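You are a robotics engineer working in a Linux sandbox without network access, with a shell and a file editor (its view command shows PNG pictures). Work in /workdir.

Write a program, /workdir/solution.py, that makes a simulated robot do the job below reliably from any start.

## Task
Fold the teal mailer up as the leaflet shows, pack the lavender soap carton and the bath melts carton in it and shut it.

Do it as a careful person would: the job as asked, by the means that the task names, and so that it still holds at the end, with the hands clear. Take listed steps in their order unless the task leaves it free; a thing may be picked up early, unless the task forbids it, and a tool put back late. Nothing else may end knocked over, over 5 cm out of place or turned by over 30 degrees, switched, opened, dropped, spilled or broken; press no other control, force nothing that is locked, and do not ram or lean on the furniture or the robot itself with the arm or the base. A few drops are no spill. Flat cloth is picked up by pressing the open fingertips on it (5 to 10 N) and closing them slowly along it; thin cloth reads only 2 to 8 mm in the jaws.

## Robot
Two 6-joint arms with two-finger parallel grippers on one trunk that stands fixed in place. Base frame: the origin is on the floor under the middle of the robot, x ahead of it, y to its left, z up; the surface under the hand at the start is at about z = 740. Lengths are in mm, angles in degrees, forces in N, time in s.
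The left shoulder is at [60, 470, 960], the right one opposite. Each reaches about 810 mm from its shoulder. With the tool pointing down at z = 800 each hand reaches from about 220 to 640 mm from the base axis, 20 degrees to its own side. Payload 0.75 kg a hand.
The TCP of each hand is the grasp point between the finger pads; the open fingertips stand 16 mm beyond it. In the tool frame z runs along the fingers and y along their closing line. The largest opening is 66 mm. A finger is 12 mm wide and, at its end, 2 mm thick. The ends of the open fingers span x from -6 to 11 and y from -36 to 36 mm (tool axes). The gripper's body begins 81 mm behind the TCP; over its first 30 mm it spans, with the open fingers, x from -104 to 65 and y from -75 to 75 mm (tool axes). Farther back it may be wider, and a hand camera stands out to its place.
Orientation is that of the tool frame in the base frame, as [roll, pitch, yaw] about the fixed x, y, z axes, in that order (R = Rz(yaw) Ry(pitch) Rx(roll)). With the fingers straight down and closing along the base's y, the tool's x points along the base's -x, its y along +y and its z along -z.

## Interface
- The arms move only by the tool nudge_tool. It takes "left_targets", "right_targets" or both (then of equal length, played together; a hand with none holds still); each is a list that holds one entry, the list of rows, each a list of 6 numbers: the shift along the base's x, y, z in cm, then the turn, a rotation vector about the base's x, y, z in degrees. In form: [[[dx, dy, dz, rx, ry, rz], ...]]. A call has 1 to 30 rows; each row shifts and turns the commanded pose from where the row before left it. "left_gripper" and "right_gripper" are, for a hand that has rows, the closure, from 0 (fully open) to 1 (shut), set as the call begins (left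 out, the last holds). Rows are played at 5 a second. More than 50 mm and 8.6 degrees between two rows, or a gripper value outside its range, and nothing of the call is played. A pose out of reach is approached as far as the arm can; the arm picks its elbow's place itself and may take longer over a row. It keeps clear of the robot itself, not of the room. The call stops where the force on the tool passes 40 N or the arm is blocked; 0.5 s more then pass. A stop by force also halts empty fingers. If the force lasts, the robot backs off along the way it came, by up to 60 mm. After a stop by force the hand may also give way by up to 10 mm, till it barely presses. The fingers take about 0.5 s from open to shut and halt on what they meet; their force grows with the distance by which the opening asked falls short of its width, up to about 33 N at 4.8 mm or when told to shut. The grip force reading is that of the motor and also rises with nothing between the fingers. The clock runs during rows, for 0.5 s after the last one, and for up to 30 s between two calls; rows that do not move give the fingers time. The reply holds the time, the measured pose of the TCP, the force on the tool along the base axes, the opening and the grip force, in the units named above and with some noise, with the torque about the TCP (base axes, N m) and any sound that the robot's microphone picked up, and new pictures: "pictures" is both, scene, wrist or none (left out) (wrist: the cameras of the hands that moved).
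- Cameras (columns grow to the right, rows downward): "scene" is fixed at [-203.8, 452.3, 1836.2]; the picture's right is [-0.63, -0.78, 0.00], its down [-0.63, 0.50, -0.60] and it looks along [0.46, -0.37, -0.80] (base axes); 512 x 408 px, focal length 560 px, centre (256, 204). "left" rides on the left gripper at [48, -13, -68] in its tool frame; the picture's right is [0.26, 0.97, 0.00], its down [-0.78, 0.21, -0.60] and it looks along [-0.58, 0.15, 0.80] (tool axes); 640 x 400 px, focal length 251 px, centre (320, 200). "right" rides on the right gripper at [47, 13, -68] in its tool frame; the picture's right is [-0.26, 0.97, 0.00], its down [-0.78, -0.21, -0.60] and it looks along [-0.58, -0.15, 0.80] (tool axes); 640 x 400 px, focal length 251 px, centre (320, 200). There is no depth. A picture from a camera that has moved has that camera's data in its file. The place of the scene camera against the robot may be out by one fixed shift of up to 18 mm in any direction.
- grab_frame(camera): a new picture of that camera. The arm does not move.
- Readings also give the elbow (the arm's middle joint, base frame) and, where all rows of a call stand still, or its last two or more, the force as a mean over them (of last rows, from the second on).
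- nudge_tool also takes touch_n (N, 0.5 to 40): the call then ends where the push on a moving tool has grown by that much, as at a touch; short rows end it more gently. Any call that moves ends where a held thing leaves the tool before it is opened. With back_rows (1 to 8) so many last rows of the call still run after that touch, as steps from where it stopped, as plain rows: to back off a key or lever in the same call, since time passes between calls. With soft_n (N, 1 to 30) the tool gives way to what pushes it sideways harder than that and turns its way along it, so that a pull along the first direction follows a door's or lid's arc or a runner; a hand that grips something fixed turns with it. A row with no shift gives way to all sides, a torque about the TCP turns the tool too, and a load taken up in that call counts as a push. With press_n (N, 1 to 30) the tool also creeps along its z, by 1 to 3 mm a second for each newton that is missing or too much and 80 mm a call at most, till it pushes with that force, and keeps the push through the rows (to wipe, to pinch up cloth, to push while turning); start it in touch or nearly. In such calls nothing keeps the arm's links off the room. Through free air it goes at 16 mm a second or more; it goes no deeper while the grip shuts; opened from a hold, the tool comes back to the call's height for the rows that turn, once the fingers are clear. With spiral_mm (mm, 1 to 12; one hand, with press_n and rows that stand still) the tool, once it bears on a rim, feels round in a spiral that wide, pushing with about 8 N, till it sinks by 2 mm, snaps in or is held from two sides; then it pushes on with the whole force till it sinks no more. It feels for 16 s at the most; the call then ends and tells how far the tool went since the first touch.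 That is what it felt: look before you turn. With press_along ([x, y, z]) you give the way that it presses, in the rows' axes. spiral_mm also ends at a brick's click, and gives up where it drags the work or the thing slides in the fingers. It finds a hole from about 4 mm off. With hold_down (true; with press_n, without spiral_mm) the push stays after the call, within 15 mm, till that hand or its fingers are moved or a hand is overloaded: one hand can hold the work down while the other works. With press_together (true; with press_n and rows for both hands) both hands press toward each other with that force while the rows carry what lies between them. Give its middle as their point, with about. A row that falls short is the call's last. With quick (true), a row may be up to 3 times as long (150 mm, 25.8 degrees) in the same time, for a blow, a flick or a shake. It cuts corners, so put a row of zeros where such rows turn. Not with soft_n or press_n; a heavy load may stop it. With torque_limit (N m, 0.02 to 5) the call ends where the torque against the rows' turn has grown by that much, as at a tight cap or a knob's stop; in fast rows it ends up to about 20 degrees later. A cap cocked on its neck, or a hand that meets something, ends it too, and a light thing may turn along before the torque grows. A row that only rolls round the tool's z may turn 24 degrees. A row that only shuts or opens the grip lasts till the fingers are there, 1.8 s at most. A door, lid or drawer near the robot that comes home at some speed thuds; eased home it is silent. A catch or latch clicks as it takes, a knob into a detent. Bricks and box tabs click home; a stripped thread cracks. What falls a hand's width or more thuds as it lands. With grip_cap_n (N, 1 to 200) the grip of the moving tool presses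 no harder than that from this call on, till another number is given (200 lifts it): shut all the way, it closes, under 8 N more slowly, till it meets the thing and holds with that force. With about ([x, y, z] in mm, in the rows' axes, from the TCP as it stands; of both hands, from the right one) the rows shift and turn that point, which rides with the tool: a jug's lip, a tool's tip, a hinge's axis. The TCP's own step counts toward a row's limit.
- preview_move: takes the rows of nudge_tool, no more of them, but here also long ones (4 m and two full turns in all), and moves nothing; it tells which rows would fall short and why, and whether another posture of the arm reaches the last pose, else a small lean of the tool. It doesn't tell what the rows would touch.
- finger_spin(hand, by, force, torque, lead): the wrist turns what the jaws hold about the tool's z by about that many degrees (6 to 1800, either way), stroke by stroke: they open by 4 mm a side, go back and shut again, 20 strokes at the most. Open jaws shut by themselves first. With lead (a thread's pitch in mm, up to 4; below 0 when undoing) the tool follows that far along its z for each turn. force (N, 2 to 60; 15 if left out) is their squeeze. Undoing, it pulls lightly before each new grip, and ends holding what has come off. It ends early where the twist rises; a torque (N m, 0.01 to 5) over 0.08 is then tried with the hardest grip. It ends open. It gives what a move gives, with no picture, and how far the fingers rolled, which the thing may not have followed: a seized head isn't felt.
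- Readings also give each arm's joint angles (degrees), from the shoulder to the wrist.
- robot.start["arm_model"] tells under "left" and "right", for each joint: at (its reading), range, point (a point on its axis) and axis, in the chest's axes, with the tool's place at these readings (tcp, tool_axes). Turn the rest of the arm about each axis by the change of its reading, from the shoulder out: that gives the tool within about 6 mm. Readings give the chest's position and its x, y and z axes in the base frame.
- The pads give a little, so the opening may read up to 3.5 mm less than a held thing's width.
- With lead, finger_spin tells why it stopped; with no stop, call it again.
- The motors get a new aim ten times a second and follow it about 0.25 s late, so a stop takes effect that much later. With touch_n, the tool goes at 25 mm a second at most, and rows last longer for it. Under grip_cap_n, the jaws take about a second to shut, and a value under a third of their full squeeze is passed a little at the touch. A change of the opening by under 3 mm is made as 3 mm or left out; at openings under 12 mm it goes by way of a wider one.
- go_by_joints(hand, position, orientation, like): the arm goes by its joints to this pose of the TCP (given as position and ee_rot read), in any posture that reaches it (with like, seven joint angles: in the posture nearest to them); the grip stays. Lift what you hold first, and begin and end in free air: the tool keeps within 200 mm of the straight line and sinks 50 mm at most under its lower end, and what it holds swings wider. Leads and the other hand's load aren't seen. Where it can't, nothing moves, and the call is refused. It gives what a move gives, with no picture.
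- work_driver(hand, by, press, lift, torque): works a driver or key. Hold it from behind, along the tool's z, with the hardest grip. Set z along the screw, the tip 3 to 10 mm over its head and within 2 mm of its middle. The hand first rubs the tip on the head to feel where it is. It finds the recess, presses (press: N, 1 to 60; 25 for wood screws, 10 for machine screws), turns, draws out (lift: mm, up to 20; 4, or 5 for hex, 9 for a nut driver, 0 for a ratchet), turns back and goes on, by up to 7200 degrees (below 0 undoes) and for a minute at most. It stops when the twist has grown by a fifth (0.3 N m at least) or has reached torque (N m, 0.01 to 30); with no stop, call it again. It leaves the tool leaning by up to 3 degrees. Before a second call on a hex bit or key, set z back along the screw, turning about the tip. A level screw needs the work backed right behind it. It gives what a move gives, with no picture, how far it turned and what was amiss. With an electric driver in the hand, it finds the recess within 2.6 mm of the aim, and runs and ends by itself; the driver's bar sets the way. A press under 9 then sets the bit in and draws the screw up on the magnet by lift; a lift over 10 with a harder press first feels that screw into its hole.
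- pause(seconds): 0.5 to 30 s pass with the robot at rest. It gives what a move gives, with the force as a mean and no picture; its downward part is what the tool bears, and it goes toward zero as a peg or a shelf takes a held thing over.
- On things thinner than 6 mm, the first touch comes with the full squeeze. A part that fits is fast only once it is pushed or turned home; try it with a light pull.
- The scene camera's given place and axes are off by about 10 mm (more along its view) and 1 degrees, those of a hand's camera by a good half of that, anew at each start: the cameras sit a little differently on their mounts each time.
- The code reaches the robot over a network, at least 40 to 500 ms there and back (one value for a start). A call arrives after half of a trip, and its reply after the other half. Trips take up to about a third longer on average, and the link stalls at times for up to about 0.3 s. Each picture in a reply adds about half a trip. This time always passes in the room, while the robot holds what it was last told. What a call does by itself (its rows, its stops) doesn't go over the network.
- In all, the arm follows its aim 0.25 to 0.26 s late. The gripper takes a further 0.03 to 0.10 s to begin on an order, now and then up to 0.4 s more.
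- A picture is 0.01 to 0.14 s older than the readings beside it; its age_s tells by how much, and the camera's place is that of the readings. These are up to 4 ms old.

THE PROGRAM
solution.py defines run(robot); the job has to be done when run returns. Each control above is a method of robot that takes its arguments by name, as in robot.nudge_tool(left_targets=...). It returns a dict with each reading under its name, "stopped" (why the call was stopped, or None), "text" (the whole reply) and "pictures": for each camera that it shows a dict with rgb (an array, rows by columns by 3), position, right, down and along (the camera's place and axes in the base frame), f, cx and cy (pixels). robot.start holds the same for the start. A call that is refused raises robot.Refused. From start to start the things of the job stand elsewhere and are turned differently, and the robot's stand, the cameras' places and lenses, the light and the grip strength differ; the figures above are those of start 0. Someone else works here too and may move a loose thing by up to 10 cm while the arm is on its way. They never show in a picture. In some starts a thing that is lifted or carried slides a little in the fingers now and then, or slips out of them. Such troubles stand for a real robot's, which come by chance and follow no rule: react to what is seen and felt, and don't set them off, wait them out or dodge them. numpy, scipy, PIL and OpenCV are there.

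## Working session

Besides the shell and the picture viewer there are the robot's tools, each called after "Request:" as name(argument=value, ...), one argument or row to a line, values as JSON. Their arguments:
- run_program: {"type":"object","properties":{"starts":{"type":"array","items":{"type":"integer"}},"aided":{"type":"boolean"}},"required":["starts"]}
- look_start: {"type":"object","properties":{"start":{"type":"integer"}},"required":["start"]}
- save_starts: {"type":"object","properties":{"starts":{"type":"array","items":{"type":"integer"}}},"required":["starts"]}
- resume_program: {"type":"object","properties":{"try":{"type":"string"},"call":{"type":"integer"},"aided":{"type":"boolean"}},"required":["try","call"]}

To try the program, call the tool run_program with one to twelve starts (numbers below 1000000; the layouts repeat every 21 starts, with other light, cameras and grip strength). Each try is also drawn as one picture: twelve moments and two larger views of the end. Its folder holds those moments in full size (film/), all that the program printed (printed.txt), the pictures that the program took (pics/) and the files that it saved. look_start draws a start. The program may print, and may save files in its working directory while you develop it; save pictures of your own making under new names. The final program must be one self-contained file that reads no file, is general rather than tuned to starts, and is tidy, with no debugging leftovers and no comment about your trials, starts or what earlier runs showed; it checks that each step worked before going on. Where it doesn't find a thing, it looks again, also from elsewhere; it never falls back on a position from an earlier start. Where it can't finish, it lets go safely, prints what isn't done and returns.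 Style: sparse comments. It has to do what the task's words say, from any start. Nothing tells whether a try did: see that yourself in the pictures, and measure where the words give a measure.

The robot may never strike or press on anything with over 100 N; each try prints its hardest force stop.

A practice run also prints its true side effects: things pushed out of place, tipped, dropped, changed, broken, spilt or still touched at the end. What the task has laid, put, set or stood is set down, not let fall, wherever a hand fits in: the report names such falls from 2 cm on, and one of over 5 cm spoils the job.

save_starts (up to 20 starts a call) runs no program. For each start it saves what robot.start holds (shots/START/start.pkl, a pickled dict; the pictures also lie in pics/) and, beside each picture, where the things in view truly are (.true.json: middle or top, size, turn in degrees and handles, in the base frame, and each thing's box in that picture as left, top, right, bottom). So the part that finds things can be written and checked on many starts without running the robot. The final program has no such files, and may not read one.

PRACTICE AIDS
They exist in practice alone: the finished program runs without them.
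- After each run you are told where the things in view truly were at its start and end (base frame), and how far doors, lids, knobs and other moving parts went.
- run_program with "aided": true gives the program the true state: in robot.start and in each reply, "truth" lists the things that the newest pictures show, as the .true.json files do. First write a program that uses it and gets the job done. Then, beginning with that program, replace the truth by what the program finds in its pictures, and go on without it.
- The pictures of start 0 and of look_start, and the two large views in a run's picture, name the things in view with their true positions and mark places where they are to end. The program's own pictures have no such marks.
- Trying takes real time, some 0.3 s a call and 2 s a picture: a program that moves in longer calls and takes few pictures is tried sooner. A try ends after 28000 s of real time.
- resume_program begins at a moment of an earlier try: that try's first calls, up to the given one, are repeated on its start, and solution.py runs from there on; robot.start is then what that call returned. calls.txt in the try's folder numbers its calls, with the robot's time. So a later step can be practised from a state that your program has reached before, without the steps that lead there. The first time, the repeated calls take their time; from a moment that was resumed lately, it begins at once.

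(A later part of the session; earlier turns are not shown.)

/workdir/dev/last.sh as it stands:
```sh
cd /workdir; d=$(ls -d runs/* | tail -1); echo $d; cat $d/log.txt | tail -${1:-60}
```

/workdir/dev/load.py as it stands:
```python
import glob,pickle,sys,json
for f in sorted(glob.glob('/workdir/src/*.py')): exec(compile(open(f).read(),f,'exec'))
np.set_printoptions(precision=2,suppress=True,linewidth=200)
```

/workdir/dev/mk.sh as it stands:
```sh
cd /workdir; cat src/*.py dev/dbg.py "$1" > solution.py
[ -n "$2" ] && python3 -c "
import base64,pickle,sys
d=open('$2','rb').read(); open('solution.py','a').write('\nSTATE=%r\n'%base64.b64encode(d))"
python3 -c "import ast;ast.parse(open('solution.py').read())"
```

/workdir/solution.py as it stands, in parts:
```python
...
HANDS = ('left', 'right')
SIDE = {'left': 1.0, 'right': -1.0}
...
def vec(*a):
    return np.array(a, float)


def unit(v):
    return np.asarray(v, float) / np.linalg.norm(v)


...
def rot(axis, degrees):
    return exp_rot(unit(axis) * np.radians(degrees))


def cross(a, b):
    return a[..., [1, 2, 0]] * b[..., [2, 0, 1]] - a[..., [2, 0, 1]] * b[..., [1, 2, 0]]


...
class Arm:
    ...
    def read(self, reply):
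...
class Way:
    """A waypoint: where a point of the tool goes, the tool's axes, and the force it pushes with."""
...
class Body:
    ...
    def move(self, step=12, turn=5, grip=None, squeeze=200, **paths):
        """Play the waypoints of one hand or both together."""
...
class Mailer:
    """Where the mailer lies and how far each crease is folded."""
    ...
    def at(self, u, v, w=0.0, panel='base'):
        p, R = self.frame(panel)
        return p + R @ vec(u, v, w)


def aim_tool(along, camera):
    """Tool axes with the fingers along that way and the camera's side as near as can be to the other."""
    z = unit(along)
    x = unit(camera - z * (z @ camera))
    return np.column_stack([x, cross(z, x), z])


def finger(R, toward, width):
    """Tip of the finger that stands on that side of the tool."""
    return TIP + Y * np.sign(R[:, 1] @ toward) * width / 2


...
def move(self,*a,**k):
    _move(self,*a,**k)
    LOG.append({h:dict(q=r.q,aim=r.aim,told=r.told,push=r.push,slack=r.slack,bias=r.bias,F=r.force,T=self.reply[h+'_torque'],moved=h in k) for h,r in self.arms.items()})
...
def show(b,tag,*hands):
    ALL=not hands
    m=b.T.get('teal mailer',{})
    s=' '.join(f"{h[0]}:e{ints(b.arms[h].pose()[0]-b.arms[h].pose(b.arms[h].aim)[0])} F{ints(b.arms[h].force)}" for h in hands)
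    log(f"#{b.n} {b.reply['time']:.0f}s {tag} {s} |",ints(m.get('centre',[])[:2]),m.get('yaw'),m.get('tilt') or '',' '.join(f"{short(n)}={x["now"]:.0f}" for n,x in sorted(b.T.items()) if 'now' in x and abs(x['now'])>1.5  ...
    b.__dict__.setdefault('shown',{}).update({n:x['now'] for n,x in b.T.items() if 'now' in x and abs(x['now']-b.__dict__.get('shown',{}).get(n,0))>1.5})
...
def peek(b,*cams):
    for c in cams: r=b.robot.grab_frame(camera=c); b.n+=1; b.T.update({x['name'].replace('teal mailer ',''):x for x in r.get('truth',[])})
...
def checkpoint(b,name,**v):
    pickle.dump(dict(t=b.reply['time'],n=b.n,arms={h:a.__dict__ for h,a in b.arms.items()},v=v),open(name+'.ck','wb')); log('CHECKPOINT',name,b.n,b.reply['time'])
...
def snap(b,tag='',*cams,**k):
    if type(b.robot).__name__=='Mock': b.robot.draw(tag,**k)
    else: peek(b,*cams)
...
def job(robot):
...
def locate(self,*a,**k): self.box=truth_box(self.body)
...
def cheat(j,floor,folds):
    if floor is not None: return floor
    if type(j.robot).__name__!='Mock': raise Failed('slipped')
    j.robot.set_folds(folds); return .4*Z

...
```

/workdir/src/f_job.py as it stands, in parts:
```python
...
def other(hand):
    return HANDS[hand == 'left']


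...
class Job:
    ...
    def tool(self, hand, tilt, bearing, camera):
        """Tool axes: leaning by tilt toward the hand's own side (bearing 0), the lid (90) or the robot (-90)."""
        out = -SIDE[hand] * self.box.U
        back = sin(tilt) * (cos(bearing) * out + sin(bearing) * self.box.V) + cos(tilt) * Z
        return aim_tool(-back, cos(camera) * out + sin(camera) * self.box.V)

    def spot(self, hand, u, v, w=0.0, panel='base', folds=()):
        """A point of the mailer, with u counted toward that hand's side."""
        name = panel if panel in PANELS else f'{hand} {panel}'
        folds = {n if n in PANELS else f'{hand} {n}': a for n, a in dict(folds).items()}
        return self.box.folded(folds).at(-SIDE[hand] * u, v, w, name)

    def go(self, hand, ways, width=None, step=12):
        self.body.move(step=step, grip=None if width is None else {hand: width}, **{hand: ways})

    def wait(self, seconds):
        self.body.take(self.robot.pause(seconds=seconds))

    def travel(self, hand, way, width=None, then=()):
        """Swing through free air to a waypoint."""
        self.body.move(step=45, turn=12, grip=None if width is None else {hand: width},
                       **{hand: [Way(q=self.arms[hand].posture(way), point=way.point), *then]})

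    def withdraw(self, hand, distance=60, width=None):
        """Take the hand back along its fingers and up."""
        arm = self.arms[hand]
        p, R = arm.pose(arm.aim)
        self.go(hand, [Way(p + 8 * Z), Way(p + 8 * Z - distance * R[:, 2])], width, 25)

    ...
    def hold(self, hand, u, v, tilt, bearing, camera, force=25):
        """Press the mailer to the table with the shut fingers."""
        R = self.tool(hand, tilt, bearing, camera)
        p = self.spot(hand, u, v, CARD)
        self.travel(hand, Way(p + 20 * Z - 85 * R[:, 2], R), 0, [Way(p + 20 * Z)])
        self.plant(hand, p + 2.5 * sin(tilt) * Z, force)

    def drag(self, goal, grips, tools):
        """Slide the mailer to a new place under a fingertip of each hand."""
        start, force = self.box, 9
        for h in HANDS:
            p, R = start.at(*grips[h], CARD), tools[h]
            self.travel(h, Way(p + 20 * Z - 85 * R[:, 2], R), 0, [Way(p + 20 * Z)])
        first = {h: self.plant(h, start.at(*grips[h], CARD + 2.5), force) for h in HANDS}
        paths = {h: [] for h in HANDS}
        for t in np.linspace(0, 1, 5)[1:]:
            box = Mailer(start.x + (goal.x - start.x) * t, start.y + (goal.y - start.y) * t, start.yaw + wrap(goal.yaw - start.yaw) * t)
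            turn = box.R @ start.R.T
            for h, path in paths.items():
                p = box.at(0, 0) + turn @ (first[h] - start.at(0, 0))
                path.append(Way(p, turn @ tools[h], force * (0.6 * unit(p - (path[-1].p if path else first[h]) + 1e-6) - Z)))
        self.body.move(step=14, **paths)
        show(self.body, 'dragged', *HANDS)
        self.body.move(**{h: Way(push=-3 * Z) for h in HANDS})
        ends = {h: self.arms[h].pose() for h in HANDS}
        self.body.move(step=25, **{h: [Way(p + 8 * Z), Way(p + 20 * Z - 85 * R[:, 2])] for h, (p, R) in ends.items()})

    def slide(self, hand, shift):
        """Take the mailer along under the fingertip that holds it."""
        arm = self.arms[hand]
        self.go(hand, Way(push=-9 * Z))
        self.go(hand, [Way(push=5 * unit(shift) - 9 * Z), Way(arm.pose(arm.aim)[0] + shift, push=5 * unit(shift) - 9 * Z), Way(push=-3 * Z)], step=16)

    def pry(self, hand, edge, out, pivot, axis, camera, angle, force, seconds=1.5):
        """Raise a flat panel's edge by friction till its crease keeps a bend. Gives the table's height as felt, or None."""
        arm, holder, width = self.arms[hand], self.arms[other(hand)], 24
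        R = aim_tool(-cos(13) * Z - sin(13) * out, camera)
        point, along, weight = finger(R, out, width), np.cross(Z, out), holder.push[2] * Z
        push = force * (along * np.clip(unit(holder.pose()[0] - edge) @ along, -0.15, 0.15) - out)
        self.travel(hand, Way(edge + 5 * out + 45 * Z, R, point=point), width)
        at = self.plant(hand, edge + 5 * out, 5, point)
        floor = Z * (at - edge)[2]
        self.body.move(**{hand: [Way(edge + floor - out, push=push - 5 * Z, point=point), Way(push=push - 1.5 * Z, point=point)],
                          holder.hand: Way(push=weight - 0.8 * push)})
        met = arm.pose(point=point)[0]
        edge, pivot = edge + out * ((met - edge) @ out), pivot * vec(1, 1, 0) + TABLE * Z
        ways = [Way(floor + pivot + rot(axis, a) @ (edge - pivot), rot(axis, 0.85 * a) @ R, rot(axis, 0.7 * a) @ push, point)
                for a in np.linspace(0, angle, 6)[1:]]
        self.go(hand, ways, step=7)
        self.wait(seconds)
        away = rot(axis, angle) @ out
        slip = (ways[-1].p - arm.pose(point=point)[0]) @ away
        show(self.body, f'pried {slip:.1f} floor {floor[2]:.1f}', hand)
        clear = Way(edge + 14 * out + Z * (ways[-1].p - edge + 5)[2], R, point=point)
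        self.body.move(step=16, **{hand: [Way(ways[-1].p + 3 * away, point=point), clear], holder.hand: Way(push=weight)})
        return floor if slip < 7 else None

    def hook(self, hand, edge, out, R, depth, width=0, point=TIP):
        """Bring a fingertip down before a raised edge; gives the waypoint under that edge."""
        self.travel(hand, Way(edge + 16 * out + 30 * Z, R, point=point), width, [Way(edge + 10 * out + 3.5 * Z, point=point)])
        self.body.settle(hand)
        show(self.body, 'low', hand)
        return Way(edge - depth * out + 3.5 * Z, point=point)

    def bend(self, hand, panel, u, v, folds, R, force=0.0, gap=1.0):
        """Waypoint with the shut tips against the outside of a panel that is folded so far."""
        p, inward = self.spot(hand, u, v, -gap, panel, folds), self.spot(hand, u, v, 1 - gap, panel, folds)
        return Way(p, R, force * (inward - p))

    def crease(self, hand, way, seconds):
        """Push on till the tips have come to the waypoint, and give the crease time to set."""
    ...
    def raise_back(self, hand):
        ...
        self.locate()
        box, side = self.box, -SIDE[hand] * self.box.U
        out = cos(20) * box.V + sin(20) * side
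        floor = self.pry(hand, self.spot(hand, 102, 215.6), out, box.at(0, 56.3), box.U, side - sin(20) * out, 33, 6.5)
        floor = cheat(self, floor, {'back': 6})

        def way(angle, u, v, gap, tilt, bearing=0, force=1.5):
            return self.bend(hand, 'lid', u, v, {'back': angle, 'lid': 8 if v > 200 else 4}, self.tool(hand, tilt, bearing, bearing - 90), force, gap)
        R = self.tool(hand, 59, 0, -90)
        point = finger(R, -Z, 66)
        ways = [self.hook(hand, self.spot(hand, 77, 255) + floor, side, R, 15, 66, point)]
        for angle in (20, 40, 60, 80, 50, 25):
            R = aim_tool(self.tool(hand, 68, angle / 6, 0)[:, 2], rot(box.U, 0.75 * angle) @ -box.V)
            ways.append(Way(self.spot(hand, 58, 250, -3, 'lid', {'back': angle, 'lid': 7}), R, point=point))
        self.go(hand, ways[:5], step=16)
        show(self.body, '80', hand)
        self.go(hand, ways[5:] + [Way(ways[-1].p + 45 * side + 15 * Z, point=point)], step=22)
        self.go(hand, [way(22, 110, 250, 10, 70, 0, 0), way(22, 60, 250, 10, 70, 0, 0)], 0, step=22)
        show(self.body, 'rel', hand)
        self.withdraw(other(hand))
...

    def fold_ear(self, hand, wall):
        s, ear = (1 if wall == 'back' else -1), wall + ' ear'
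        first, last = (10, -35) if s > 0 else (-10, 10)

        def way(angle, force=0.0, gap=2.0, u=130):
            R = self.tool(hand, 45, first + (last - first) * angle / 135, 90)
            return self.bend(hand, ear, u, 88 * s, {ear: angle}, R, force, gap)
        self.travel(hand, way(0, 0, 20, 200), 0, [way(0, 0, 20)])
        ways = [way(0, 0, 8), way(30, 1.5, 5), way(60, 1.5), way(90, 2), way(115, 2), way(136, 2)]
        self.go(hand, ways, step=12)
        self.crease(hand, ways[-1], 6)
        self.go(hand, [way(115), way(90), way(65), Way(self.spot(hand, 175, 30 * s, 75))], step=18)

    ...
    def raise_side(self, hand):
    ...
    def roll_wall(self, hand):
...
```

```bash
cd /workdir && sh dev/last.sh
```

```text
runs/036_start15
   ! 0 taken
#135 280s top 143 r:e1,2,3 F-6,-2,6 | 445,-29 -86.0  BW=70 FW=137 LFE=-3 RFE=-2 
#136 288s held r:e2,2,2 F-5,-2,5 | 445,-29 -86.0  FW=139 LFE=-6 RFE=-6 
#137 290s released r:e-1,1,-1 F1,3,-2 | 445,-29 -86.0  FW=82 
#138 293s top 150 r:e2,1,5 F-10,-6,13 | 448,-29 -85.0  FW=141 LFE=-6 RFE=-5 
#139 300s held r:e4,1,2 F-6,-2,9 | 448,-29 -85.0  FW=144 LFE=-18 RFE=-18 
#140 303s released r:e0,1,0 F2,3,-2 | 448,-29 -85.0  FW=86 LFE=-6 RFE=-6 
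#141 305s top 143 r:e4,0,2 F-4,-2,5 | 448,-29 -85.0  FW=139 
#142 331s held r:e6,0,1 F-4,-1,4 | 448,-29 -85.0  LFE=-9 RFE=-9 
#143 333s released r:e-1,2,0 F3,4,-2 | 448,-29 -85.0  FW=86 LFE=-6 RFE=-6 
#144 354s later  | 448,-29 -85.0  BW=70 FW=86 LFE=-6 RFE=-6 
```

```bash
cd /workdir && python3 - <<'E'
s=open('src/f_job.py').read()
def rep(a,b,n=1):
    global s
    assert s.count(a)>=1,a
    s=s.replace(a,b)
def between(a,b,new):
    global s
    i=s.index(a); j=s.index(b,i); s=s[:i]+new+s[j:]
between("    def go(self","    def wait(",'''    def go(self, hand, ways, width=None, step=12, squeeze=200):
        """Play one hand's waypoints; if the other holds the mailer down, it braces against their pushes."""
        paths, holder = {hand: ways if isinstance(ways, list) else [ways]}, self.arms[other(hand)]
        pushes = [way.push * vec(1, 1, 0) for way in paths[hand]]
        if holder.push[2] < -12 and (np.any(pushes) or np.any(holder.push[:2])):
            paths[holder.hand] = [Way(push=holder.push[2] * Z - 0.8 * push) for push in pushes]
        self.body.move(step=step, grip=None if width is None else {hand: width}, squeeze=squeeze, **paths)

''')
rep("point, along, weight = finger(R, out, width), np.cross(Z, out), holder.push[2] * Z","point, along = finger(R, out, width), np.cross(Z, out)")
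between("        self.body.move(**{hand: [Way(edge + floor - out","        met = arm","        self.go(hand, [Way(edge + floor - out, push=push - 5 * Z, point=point), Way(push=push - 1.5 * Z, point=point)])\n")
rep("self.body.move(step=16, **{hand: [Way(ways[-1].p + 3 * away, point=point), clear], holder.hand: Way(push=weight)})","self.go(hand, [Way(ways[-1].p + 3 * away, point=point), clear], step=16)")
between("        for angle in (20, 40, 60, 80, 50, 25):","    def fold_ear(",'''        for angle in (20, 40, 65, 90, 65, 42):
            R = aim_tool(self.tool(hand, 68, angle / 6, 0)[:, 2], rot(box.U, 0.75 * angle) @ -box.V)
            ways.append(Way(self.spot(hand, 58, 250, -3, 'lid', {'back': angle, 'lid': 7}), R, point=point))
        self.go(hand, ways[:5], step=16)
        self.wait(2)
        show(self.body, '90', hand)
        self.go(hand, ways[5:] + [Way(ways[-1].p + 45 * side + 15 * Z, point=point)], step=22)
        show(self.body, 'rel', hand)
        self.slide(other(hand), 60 * X)
        self.withdraw(other(hand))

    def crease_back(self, hand):
        def way(angle, u, v, gap, tilt, bearing=0, force=1.5):
            return self.bend(hand, 'lid', u, v, {'back': angle, 'lid': 8 if v > 200 else 4}, self.tool(hand, tilt, bearing, bearing - 90), force, gap)
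        self.hold(other(hand), 150, 10, 43, 8, 90)
        self.locate()
        rest = self.box.folds['back']
        self.go(hand, [way(rest - 8, 125, 250, 10, 70, 0, 0), way(rest - 8, 60, 250, 10, 70, 0, 0)], 0, step=22)
        ways = [way(60, 55, 250, 8, 70), way(78, 55, 245, 6, 68, 15), way(95, 50, 205, 1, 60, 45), way(110, 40, 175, 1, 52, 50, 2),
                way(124, 30, 160, 1, 42, 40, 2.4), way(137, 25, 150, 1, 35, 30, 3), way(149, 25, 146, 1, 28, 25, 4)]
        self.go(hand, ways, step=16)
        self.crease(hand, ways[-1], 6)
        self.go(hand, [Way(w.p, w.R) for w in ways[-2:2:-1]] + [way(72, 50, 175, 3, 58, 55, 0), way(66, 190, 175, 3, 45, 30, 0)], step=22)
        self.withdraw(other(hand))

    def raise_front(self, hand):
        self.hold(other(hand), 27, 2, 27, -5, 90, 28)
        self.locate()
        box, side = self.box, -SIDE[hand] * self.box.U
        floor = self.pry(hand, self.spot(hand, 70, -119), -box.V, box.at(0, -56.3), -box.U, -side, 55, 9.5, 3)
        floor = cheat(self, floor, {'front': 25})
        self.go(hand, Way(self.spot(hand, 85, -125, 75), self.tool(hand, 0, 0, 180)), step=20)
        self.withdraw(other(hand), 90)
        self.travel(hand, Way(self.spot(hand, 85, -125, 75), self.tool(hand, 0, 0, -90)), 0)
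        self.hold(other(hand), 135, 15, 30, 0, 0)
        self.locate()
        ways = [self.hook(hand, self.spot(hand, 30, -116) + floor, -box.V, self.tool(hand, 30, -90, -90), 3)]
        for angle, v, gap, tilt, force in ((35, -104, 12, 30, 4), (55, -102, 7, 30, 4), (80, -102, 5, 30, 4.5), (105, -102, 4, 28, 5),
                                           (122, -102, 3, 24, 5.5), (136, -102, 3, 20, 6), (151, -102, 3, 15, 9)):
            ways.append(self.bend(hand, 'front', 30, v, {'front': angle}, self.tool(hand, tilt, -90, -90), force, gap))
        ways[1].push = ways[2].push = 5 * unit(box.V + 0.3 * Z)
        for w in ways:
            self.go(hand, w, step=9)
            show(self.body, 'carry', hand)
        self.crease(hand, ways[-1], 6)
        self.go(hand, [Way(w.p, w.R) for w in ways[-2:1:-1]] + [Way(self.spot(hand, 62, -120, 100))], step=16)
        self.withdraw(other(hand), 90)

    def right_wall(self, hand, wall):
        """Nudge the front or back wall upright again."""
        s = 1 if wall == 'back' else -1
        R = self.tool(hand, 56, 22 * s, 90 + 22 * s)
        ways = [self.bend(hand, wall, u, 100 * s, {wall: angle}, R, force, 4) for u, angle, force in ((150, 62, 0), (78, 62, 0), (78, 92, 2))]
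        self.travel(hand, ways[0], 0, ways[1:2])
        self.go(hand, [ways[2], ways[2], ways[1], ways[0]], step=14)

''')
between("        def way(angle, u, v, gap, tilt, bearing=0, force=1.5):\n            return self.bend(hand, 'lid', u, v, {'back': angle, 'lid': 8 if v > 200 else 4}, self.tool(hand, tilt, bearing, bearing - 90), force, gap)\n        R = self.tool(hand, 59","        R = self.tool(hand, 59","")
open('src/f_job.py','w').write(s)
E
cat > dev/e28.py <<'E'
def steps(j,b):
    h='right'; o='left'
    def back(): j.raise_back(h); peek(b,'scene'); j.locate(); j.crease_back(h)
    def p2(): j.drag(Mailer(430,-25,-86),{'left':(-70,-20),'right':(70,-20)},{x:j.tool(x,28,0,0) for x in HANDS})
    def front(): j.raise_front(h)
    def ears():
        for x in ('left','right'):
            j.hold(other(x),42,0,15,0,90,22); j.locate()
            for wall in ('back','front'):
                j.fold_ear(x,wall); j.locate()
            if x=='left': j.withdraw(other(x),80)
        show(b,'before nudge')
        for wall in ('front','back'): j.right_wall(h,wall)
    def side(): j.raise_side(h)
    def rolled(): j.roll_wall(h)
    return [back,p2,front,ears,side,rolled]
def main(robot):
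    j,b=job(robot); S=steps(j,b); names=[f.__name__ for f in S]
    for f in S[names.index(FIRST):names.index(LAST)+1]:
        f(); peek(b,'scene'); j.locate(); show(b,f.__name__); snap(b,f.__name__); checkpoint(b,f.__name__)
E
cat > dev/mk2.sh <<'E'
# usage: mk2.sh file first last [ck]
cd /workdir; sh dev/mk.sh $1 $4; echo "FIRST,LAST='$2','$3'" >> solution.py
E
sh dev/mk2.sh dev/e28.py back ears; python3 dev/mock.py "x=303,y=-20,yaw=-108,stiff=1.2"
```

```text
#15 34s pried 20.1 floor 0.4 r:e-15,17,-1 F2,2,0 | 303,-20 -108.0  BW=14 r_tipm~table:14 r_tipm~right wing:11
#17 41s low r:e0,0,0 F-3,-1,2 | 303,-20 -108.0  BW=5 
#19 48s 90 r:e3,-2,-1 F3,2,0 | 303,-20 -108.0  BW=88 L=8 r_fingerm~tuck:2 r_tipm~tuck:3
#20 51s rel r:e0,0,0 F3,1,-1 | 302,-20 -108.1  BW=44 r_tipm~tuck:3 r_fingerm~tuck:1
#32 80s crease 4.0 short -1.8 r:e-5,3,1 F-1,-3,5 | 361,-20 -110.7  BW=139 LBE=-2 L=35 RBE=-2 r_fingerp~tuck:2 r_tipp~tuck:1 r_tipm~tuck:1 r_tipp~lid:4 r_tipm~lid:4
#35 88s back  | 361,-20 -110.5  BW=82 L=19 r_tipp~lid:2 r_tipm~lid:2
CHECKPOINT back 35 87.7
#49 113s dragged l:e-4,-3,0 F-6,6,17 r:e-1,-2,0 F-11,-3,11 | 426,-41 -89.7  BW=24 LLW=39 L=91 l_rail~left wing:10 r_rail~tuck:5 r_rail~lid:5
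#52 116s p2  | 434,-44 -83.2  BW=83 LLW=23 L=57 l_rail~left wing:7 r_rail~lid:2 r_rail~right wing:1 r_bracket~tuck:0
CHECKPOINT p2 52 115.7
#67 147s pried -1.6 floor 0.4 r:e4,5,5 F-16,-6,9 | 527,-99 -84.0  BW=11 LFE=2 LLW=11 L=134 TF=39 l_fingerp~left wing:4 r_fingerm~tuck:11 l_carrp~tuck:10 l_carrp~lid:5 l_tipp~left front ear:10 l_tipm~left front ear:8 r_fingerp~tuck:17 l_tipp~front:21 l_tipm~front:21 l_rail~tuck:5 r_carrp~tuck:7 r_tipm~table:31 r_rail~tuck:8
#80 173s low r:e1,0,0 F-1,-2,2 | 529,-98 -83.9  BW=75 LLW=23 L=79 TF=22 l_tipp~front:18 l_tipm~front:18 r_rail~tuck:7 r_fingerp~tuck:6
#81 174s carry r:e-4,0,0 F-8,-6,6 | 529,-98 -83.8   r_tipp~front:4 r_tipm~front:4
#82 175s carry r:e10,-5,5 F-1,-1,-2 | 529,-98 -83.7   r_tipp~front:4 r_tipm~front:4
#83 176s carry r:e10,-5,5 F-1,-1,-2 | 529,-98 -83.7   
#84 178s carry r:e8,-4,4 F-3,-3,1 | 529,-98 -83.7  BW=69 L=83 TF=24 r_fingerp~tuck:1
#85 179s carry r:e7,-4,3 F-5,-3,2 | 529,-98 -83.6  BW=53 L=93 TF=30 r_fingerp~tuck:2
#86 180s carry r:e5,-4,1 F-7,-4,3 | 529,-98 -83.5  BW=39 L=101 TF=37 r_fingerp~tuck:4
#87 181s carry r:e3,-4,0 F-8,-5,4 | 530,-98 -83.4  BW=30 L=106 TF=48 r_fingerp~tuck:4 r_carrp~tuck:3
#88 182s carry r:e1,-4,-4 F-8,-5,4 | 530,-98 -83.3  L=99 TF=52 r_fingerp~tuck:2 r_carrp~tuck:4 r_rail~tuck:5
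#89 188s crease 9.0 short -4.6 r:e2,-4,-4 F-6,-3,4 | 531,-98 -82.6  BW=34 L=96 TF=56 r_rail~tuck:5 r_carrp~tuck:2
#92 194s front  | 532,-97 -82.5  BW=75 LFE=2 LLW=23 L=79 TF=32 r_rail~tuck:5 r_carrp~tuck:3
CHECKPOINT front 92 194.3
EXC Failed('the left arm cannot reach [606. 170. 772.]') main:797 ears:787 fold_ear:586 travel:406 posture:160
 r_tipm~tuck:1 r_fingerm~tuck:1 r_fingerm~lid:1 r_tipp~front:6 r_tipm~front:6 {'left': array([ 32.,  49.,  60.,  30.,  58., -70.]), 'right': array([  30.,   56.,   59.,   16.,   60., -165.])} real 33s
```

```bash
cd /workdir && python3 - <<'E'
s=open('src/f_job.py').read()
a=s.index("        ways = [way(60, 55, 250"); b=s.index("        self.go(hand, ways, step=16)\n        self.crease(hand, ways[-1], 6)")
s=s[:a]+'''        ways = [way(60, 55, 250, 8, 70), way(78, 55, 245, 6, 68, 15), way(93, 50, 195, 2, 60, 45), way(104, 40, 140, 2, 52, 52, 2),
                way(116, 30, 108, 2, 44, 45, 4), way(135, 25, 105, 2, 33, 35, 5.5), way(151, 25, 104, 2, 24, 30, 9)]
'''+s[b:]
s=s.replace("'lid': 8 if v > 200 else 4}","'lid': max(v - 120, 0) / 16}")
s=s.replace("[way(72, 50, 175, 3, 58, 55, 0), way(66, 190, 175, 3, 45, 30, 0)]","[way(74, 50, 150, 3, 56, 55, 0), way(66, 190, 165, 3, 45, 30, 0)]")
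open('src/f_job.py','w').write(s)
E
sh dev/mk2.sh dev/e28.py back ears; python3 dev/mock.py "x=303,y=-20,yaw=-108,stiff=1.2"
```

```text
#15 34s pried 20.1 floor 0.4 r:e-15,17,-1 F2,2,0 | 303,-20 -108.0  BW=14 r_tipm~table:14 r_tipm~right wing:11
#17 41s low r:e0,0,0 F-3,-1,2 | 303,-20 -108.0  BW=5 
#19 48s 90 r:e3,-2,-1 F3,2,0 | 303,-20 -108.0  BW=88 L=8 r_fingerm~tuck:2 r_tipm~tuck:3
#20 51s rel r:e0,0,0 F3,1,-1 | 302,-20 -108.1  BW=44 r_tipm~tuck:3 r_fingerm~tuck:1
#35 83s crease 16.5 short 9.0 r:e5,1,8 F7,-5,19 | 360,-19 -111.2  BW=140 LBE=-3 RBE=-3 r_fingerp~tuck:2 r_tipp~tuck:2 r_tipm~tuck:1 r_tipp~lid:5 r_tipm~lid:5 r_tipp~back:18 r_tipm~back:18
#38 91s back  | 357,-18 -111.4  BW=82 r_tipp~back:10 r_tipm~back:10 r_tipp~lid:1 r_tipm~lid:1
CHECKPOINT back 38 91.1
   ! 48 force
EXC Failed('force') main:797 p2:781 drag:452 move:695 move:265
  {'left': array([ 44.,  43.,  90.,  40.,  42., -93.]), 'right': array([ 52.,  32., 113.,  49.,  14., -67.])} real 22s
```

```bash
cd /workdir && sed -i 's/lim=140/lim=155/' dev/mock.py && python3 - <<'E'
s=open('src/f_job.py').read()
s=s.replace("path.append(Way(p, turn @ tools[h], force","path.append(Way(p, tools[h], force")
open('src/f_job.py','w').write(s)
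s=open('dev/e28.py').read()
s=s.replace("{'left':(-70,-20),'right':(70,-20)},{x:j.tool(x,28,0,0) for x in HANDS}","{'left':(-72,-15),'right':(72,-15)},{x:aim_tool(-Z-.25*SIDE[x]*Y,X) for x in HANDS}")
open('dev/e28.py','w').write(s)
E
sh dev/mk2.sh dev/e28.py back ears; python3 dev/mock.py "x=303,y=-20,yaw=-108,stiff=1.2"
```

```text
#15 34s pried 20.1 floor 0.4 r:e-15,17,-1 F2,2,0 | 303,-20 -108.0  BW=14 r_tipm~table:14 r_tipm~right wing:11
#17 41s low r:e0,0,0 F-3,-1,2 | 303,-20 -108.0  BW=5 
#19 48s 90 r:e3,-2,-1 F3,2,0 | 303,-20 -108.0  BW=88 L=8 r_fingerm~tuck:2 r_tipm~tuck:3
#20 51s rel r:e0,0,0 F3,1,-1 | 302,-20 -108.1  BW=44 r_tipm~tuck:3 r_fingerm~tuck:1
#35 83s crease 14.2 short 4.3 r:e0,2,5 F5,-4,16 | 361,-19 -111.1  BW=146 LBE=-7 RBE=-7 r_fingerp~tuck:2 r_tipp~tuck:2 r_tipm~tuck:1 r_tipp~lid:5 r_tipm~lid:5 r_tipp~back:14 r_tipm~back:14
#38 91s back  | 359,-18 -110.9  BW=86 r_tipp~back:9 r_tipm~back:9 r_tipp~lid:1 r_tipm~lid:1
CHECKPOINT back 38 90.9
#57 128s dragged l:e8,5,0 F-5,4,8 r:e2,-3,0 F-9,-3,10 | 429,-16 -94.4   r_fingerm~right wing:2 r_cam~right wing:0
#60 131s p2  | 427,-16 -93.9  BW=86 l_tipp~base:3 l_tipm~base:3 r_tipp~base:3 r_tipm~base:3
CHECKPOINT p2 60 130.7
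#72 160s pried 16.7 floor 0.4 r:e20,-13,-6 F-4,-4,1 | 428,-16 -92.8  BW=82 FW=22 r_tipm~table:13 r_tipm~front:12 r_motor~tuck:0 r_rail~lid:1
#83 185s low r:e0,0,0 F-1,-3,2 | 428,-15 -93.0  BW=86 FW=25 r_motor~tuck:0
#84 186s carry r:e-1,0,0 F-2,-4,2 | 428,-15 -92.9   r_fingerp~front:1 r_fingerm~front:1
#85 187s carry r:e1,0,3 F-6,-2,0 | 429,-15 -92.7  FW=43 r_fingerp~front:4 r_fingerm~front:3
#86 188s carry r:e3,-1,1 F-4,-1,-3 | 433,-16 -91.2 2 FW=57 LOW=2 r_fingerp~front:4 r_fingerm~front:2
#87 190s carry r:e4,-5,-2 F-4,-2,-4 | 440,-18 -88.5 3 FW=70 r_fingerp~front:4
#88 191s carry r:e1,-7,-4 F-8,-7,2 | 444,-18 -86.8 1 FW=83 r_fingerp~front:5 r_tipp~front:4 r_tipm~front:4
#89 192s carry r:e2,-6,-2 F-9,-7,4 | 445,-18 -86.3  FW=101 r_tipp~front:4 r_fingerp~front:1 r_tipm~front:4
#90 193s carry r:e3,-5,1 F-8,-7,7 | 446,-18 -86.1  FW=116 r_tipp~front:4 r_tipm~front:4
#91 194s carry r:e6,-3,3 F-6,-5,9 | 446,-18 -86.1  FW=134 r_tipp~front:4 r_tipm~front:4
#92 200s crease 9.0 short -1.8 r:e5,-3,1 F-6,-3,8 | 446,-18 -85.8   r_tipp~front:5 r_tipm~front:5
#95 206s front  | 446,-17 -85.8  BW=86 FW=78 r_tipp~front:4 r_tipm~front:4 r_fingerp~front:0
CHECKPOINT front 95 206.4
EXC Failed('the left arm cannot reach [470.  49. 775.] (0, [ 45.  40.  99. 133.   6. 107.])') main:797 ears:787 fold_ear:588 go:398 move:695 move:236 plan:229
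  {'left': array([ 23.,  50.,  77.,  57.,  54., 168.]), 'right': array([  42.,   50.,   70.,   15.,   51., -151.])} real 40s
```

```bash
cd /workdir; ls; ls src dev; wc -l src/* dev/*.py | tail -60; cat src/a_kin.py
```

```text
dev
pics
runs
shots
solution.py
src
start0
tmp
dev:
dbg.py
e10.py
e11.py
e12.py
e13.py
e14.py
e15.py
e16.py
e17.py
e18.py
e19.py
e2.py
e20.py
e21.py
e22.py
e23.py
e24.py
e25.py
e26.py
e27.py
e28.py
e3.py
e4.py
e5.py
e6.py
e7.py
e8.py
e9.py
flatfit.py
kin.py
last.sh
lib0.py
load.py
mk.sh
mk2.sh
mock.py
mont.py

src:
a_kin.py
b_arm.py
c_box.py
f_job.py
  112 src/a_kin.py
  169 src/b_arm.py
   73 src/c_box.py
  321 src/f_job.py
  102 dev/dbg.py
   17 dev/e10.py
   16 dev/e11.py
   23 dev/e12.py
   13 dev/e13.py
   24 dev/e14.py
   15 dev/e15.py
   19 dev/e16.py
   21 dev/e17.py
   12 dev/e18.py
    4 dev/e19.py
   20 dev/e2.py
   13 dev/e20.py
    8 dev/e21.py
   29 dev/e22.py
   12 dev/e23.py
    7 dev/e24.py
   28 dev/e25.py
    4 dev/e26.py
   10 dev/e27.py
   20 dev/e28.py
   25 dev/e3.py
   26 dev/e4.py
   31 dev/e5.py
   30 dev/e6.py
   37 dev/e7.py
   26 dev/e8.py
   15 dev/e9.py
   58 dev/flatfit.py
   28 dev/kin.py
   52 dev/lib0.py
    3 dev/load.py
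  143 dev/mock.py
   13 dev/mont.py
 1579 total
import re

import cv2
import numpy as np
from scipy.ndimage import map_coordinates
from scipy.spatial.transform import Rotation

HANDS = ('left', 'right')
SIDE = {'left': 1.0, 'right': -1.0}
X, Y, Z = np.eye(3)
TABLE = 740.0


class Failed(Exception):
    """A step cannot be done."""


def vec(*a):
    return np.array(a, float)


def unit(v):
    return np.asarray(v, float) / np.linalg.norm(v)


def exp_rot(w):
    a = np.sqrt(w[0] ** 2 + w[1] ** 2 + w[2] ** 2)
    if a < 1e-12:
        return np.eye(3)
    k = np.array([[0, -w[2], w[1]], [w[2], 0, -w[0]], [-w[1], w[0], 0]]) / a
    return np.eye(3) + np.sin(a) * k + (1 - np.cos(a)) * k @ k


def log_rot(R):
    w = vec(R[2, 1] - R[1, 2], R[0, 2] - R[2, 0], R[1, 0] - R[0, 1]) / 2
    s, c = np.sqrt(w @ w), (np.trace(R) - 1) / 2
    if c < -0.9:
        return Rotation.from_matrix(R).as_rotvec()
    return w * np.arctan2(s, c) / s if s > 1e-12 else w


def rot(axis, degrees):
    return exp_rot(unit(axis) * np.radians(degrees))


def cross(a, b):
    return a[..., [1, 2, 0]] * b[..., [2, 0, 1]] - a[..., [2, 0, 1]] * b[..., [1, 2, 0]]


def wrap(degrees):
    return (degrees + 180) % 360 - 180


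# ---------------------------------------------------------------- arm model

Q_LOW = vec(-175, -104, 2, -175, -105, -175)
Q_HIGH = vec(175, 70, 178, 175, 126, 175)
LINKS = np.array([[0, 0, 48.05], [59.55, 0, 300], [200, 0, 0], [100, 0, 0], [104.74, 0, 0], [95, 0, 0]])
FLANGE = np.array([[0, 0, 1], [0, 1, 0], [-1, 0, 0.0]])
MASSES = ((1, 0.8, (20, 0, 220)), (2, 0.79, (105, 0, 0)), (3, 0.32, (51, 0, 0)),
          (4, 0.41, (47, 0, 10)), (5, 0.75, (15, 0, 10)))
TIP = vec(4, 0, 16)


def chain(hand, q):
    """TCP, tool axes, and each joint's point, axis and link frame."""
    s = SIDE[hand]
    p, R = vec(60, 470 * s, 911.95), np.eye(3)
    points, axes, frames = [], [], []
    for k, sign, a, link in zip((2, 1, 1, 0, 1, 0), (-s, 1, 1, -s, 1, -s), np.radians(q - vec(0, 0, 90, 0, 0, 0)), LINKS):
        points.append(p)
        axes.append(R[:, k] * sign)
        i, j, M = (k + 1) % 3, (k + 2) % 3, np.eye(3)
        M[i, i] = M[j, j] = np.cos(a)
        M[j, i] = np.sin(sign * a)
        M[i, j] = -M[j, i]
        R = R @ M
        p = p + R @ link
        frames.append(R)
    return p, R @ FLANGE, np.array(points), np.array(axes), frames


def forward(hand, q):
    return chain(hand, q)[:2]


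def jacobian(hand, q, point=(0, 0, 0)):
    p, R, points, axes, _ = chain(hand, q)
    return p, R, np.vstack([cross(axes, p + R @ point - points).T, axes.T])


def inverse(hand, p, R, q, margin=0.0, steps=40):
    """Joint angles nearest to q that give the pose, and the error left (mm)."""
    weight = vec(1, 1, 1, 150, 150, 150)
    for _ in range(steps):
        p0, R0, J = jacobian(hand, q)
        e = np.r_[p - p0, log_rot(R @ R0.T)] * weight
        if np.abs(e).max() < 0.02:
            break
        J = J * weight[:, None]
        d = np.degrees(np.linalg.solve(J.T @ J + 20 * np.eye(6), J.T @ e))
        q = np.clip(q + d * min(1, 20 / np.abs(d).max()), Q_LOW + margin, Q_HIGH - margin)
    return q, np.abs(e).max()


def weight_torque(hand, q):
    _, _, points, axes, frames = chain(hand, q)
    torque = np.zeros(6)
    for j, mass, centre in MASSES:
        lever = points[j] + frames[j] @ centre - points[:j + 1]
        torque[:j + 1] += np.sum(axes[:j + 1] * cross(lever, -9.81e-3 * mass * Z), 1)
    return torque
```

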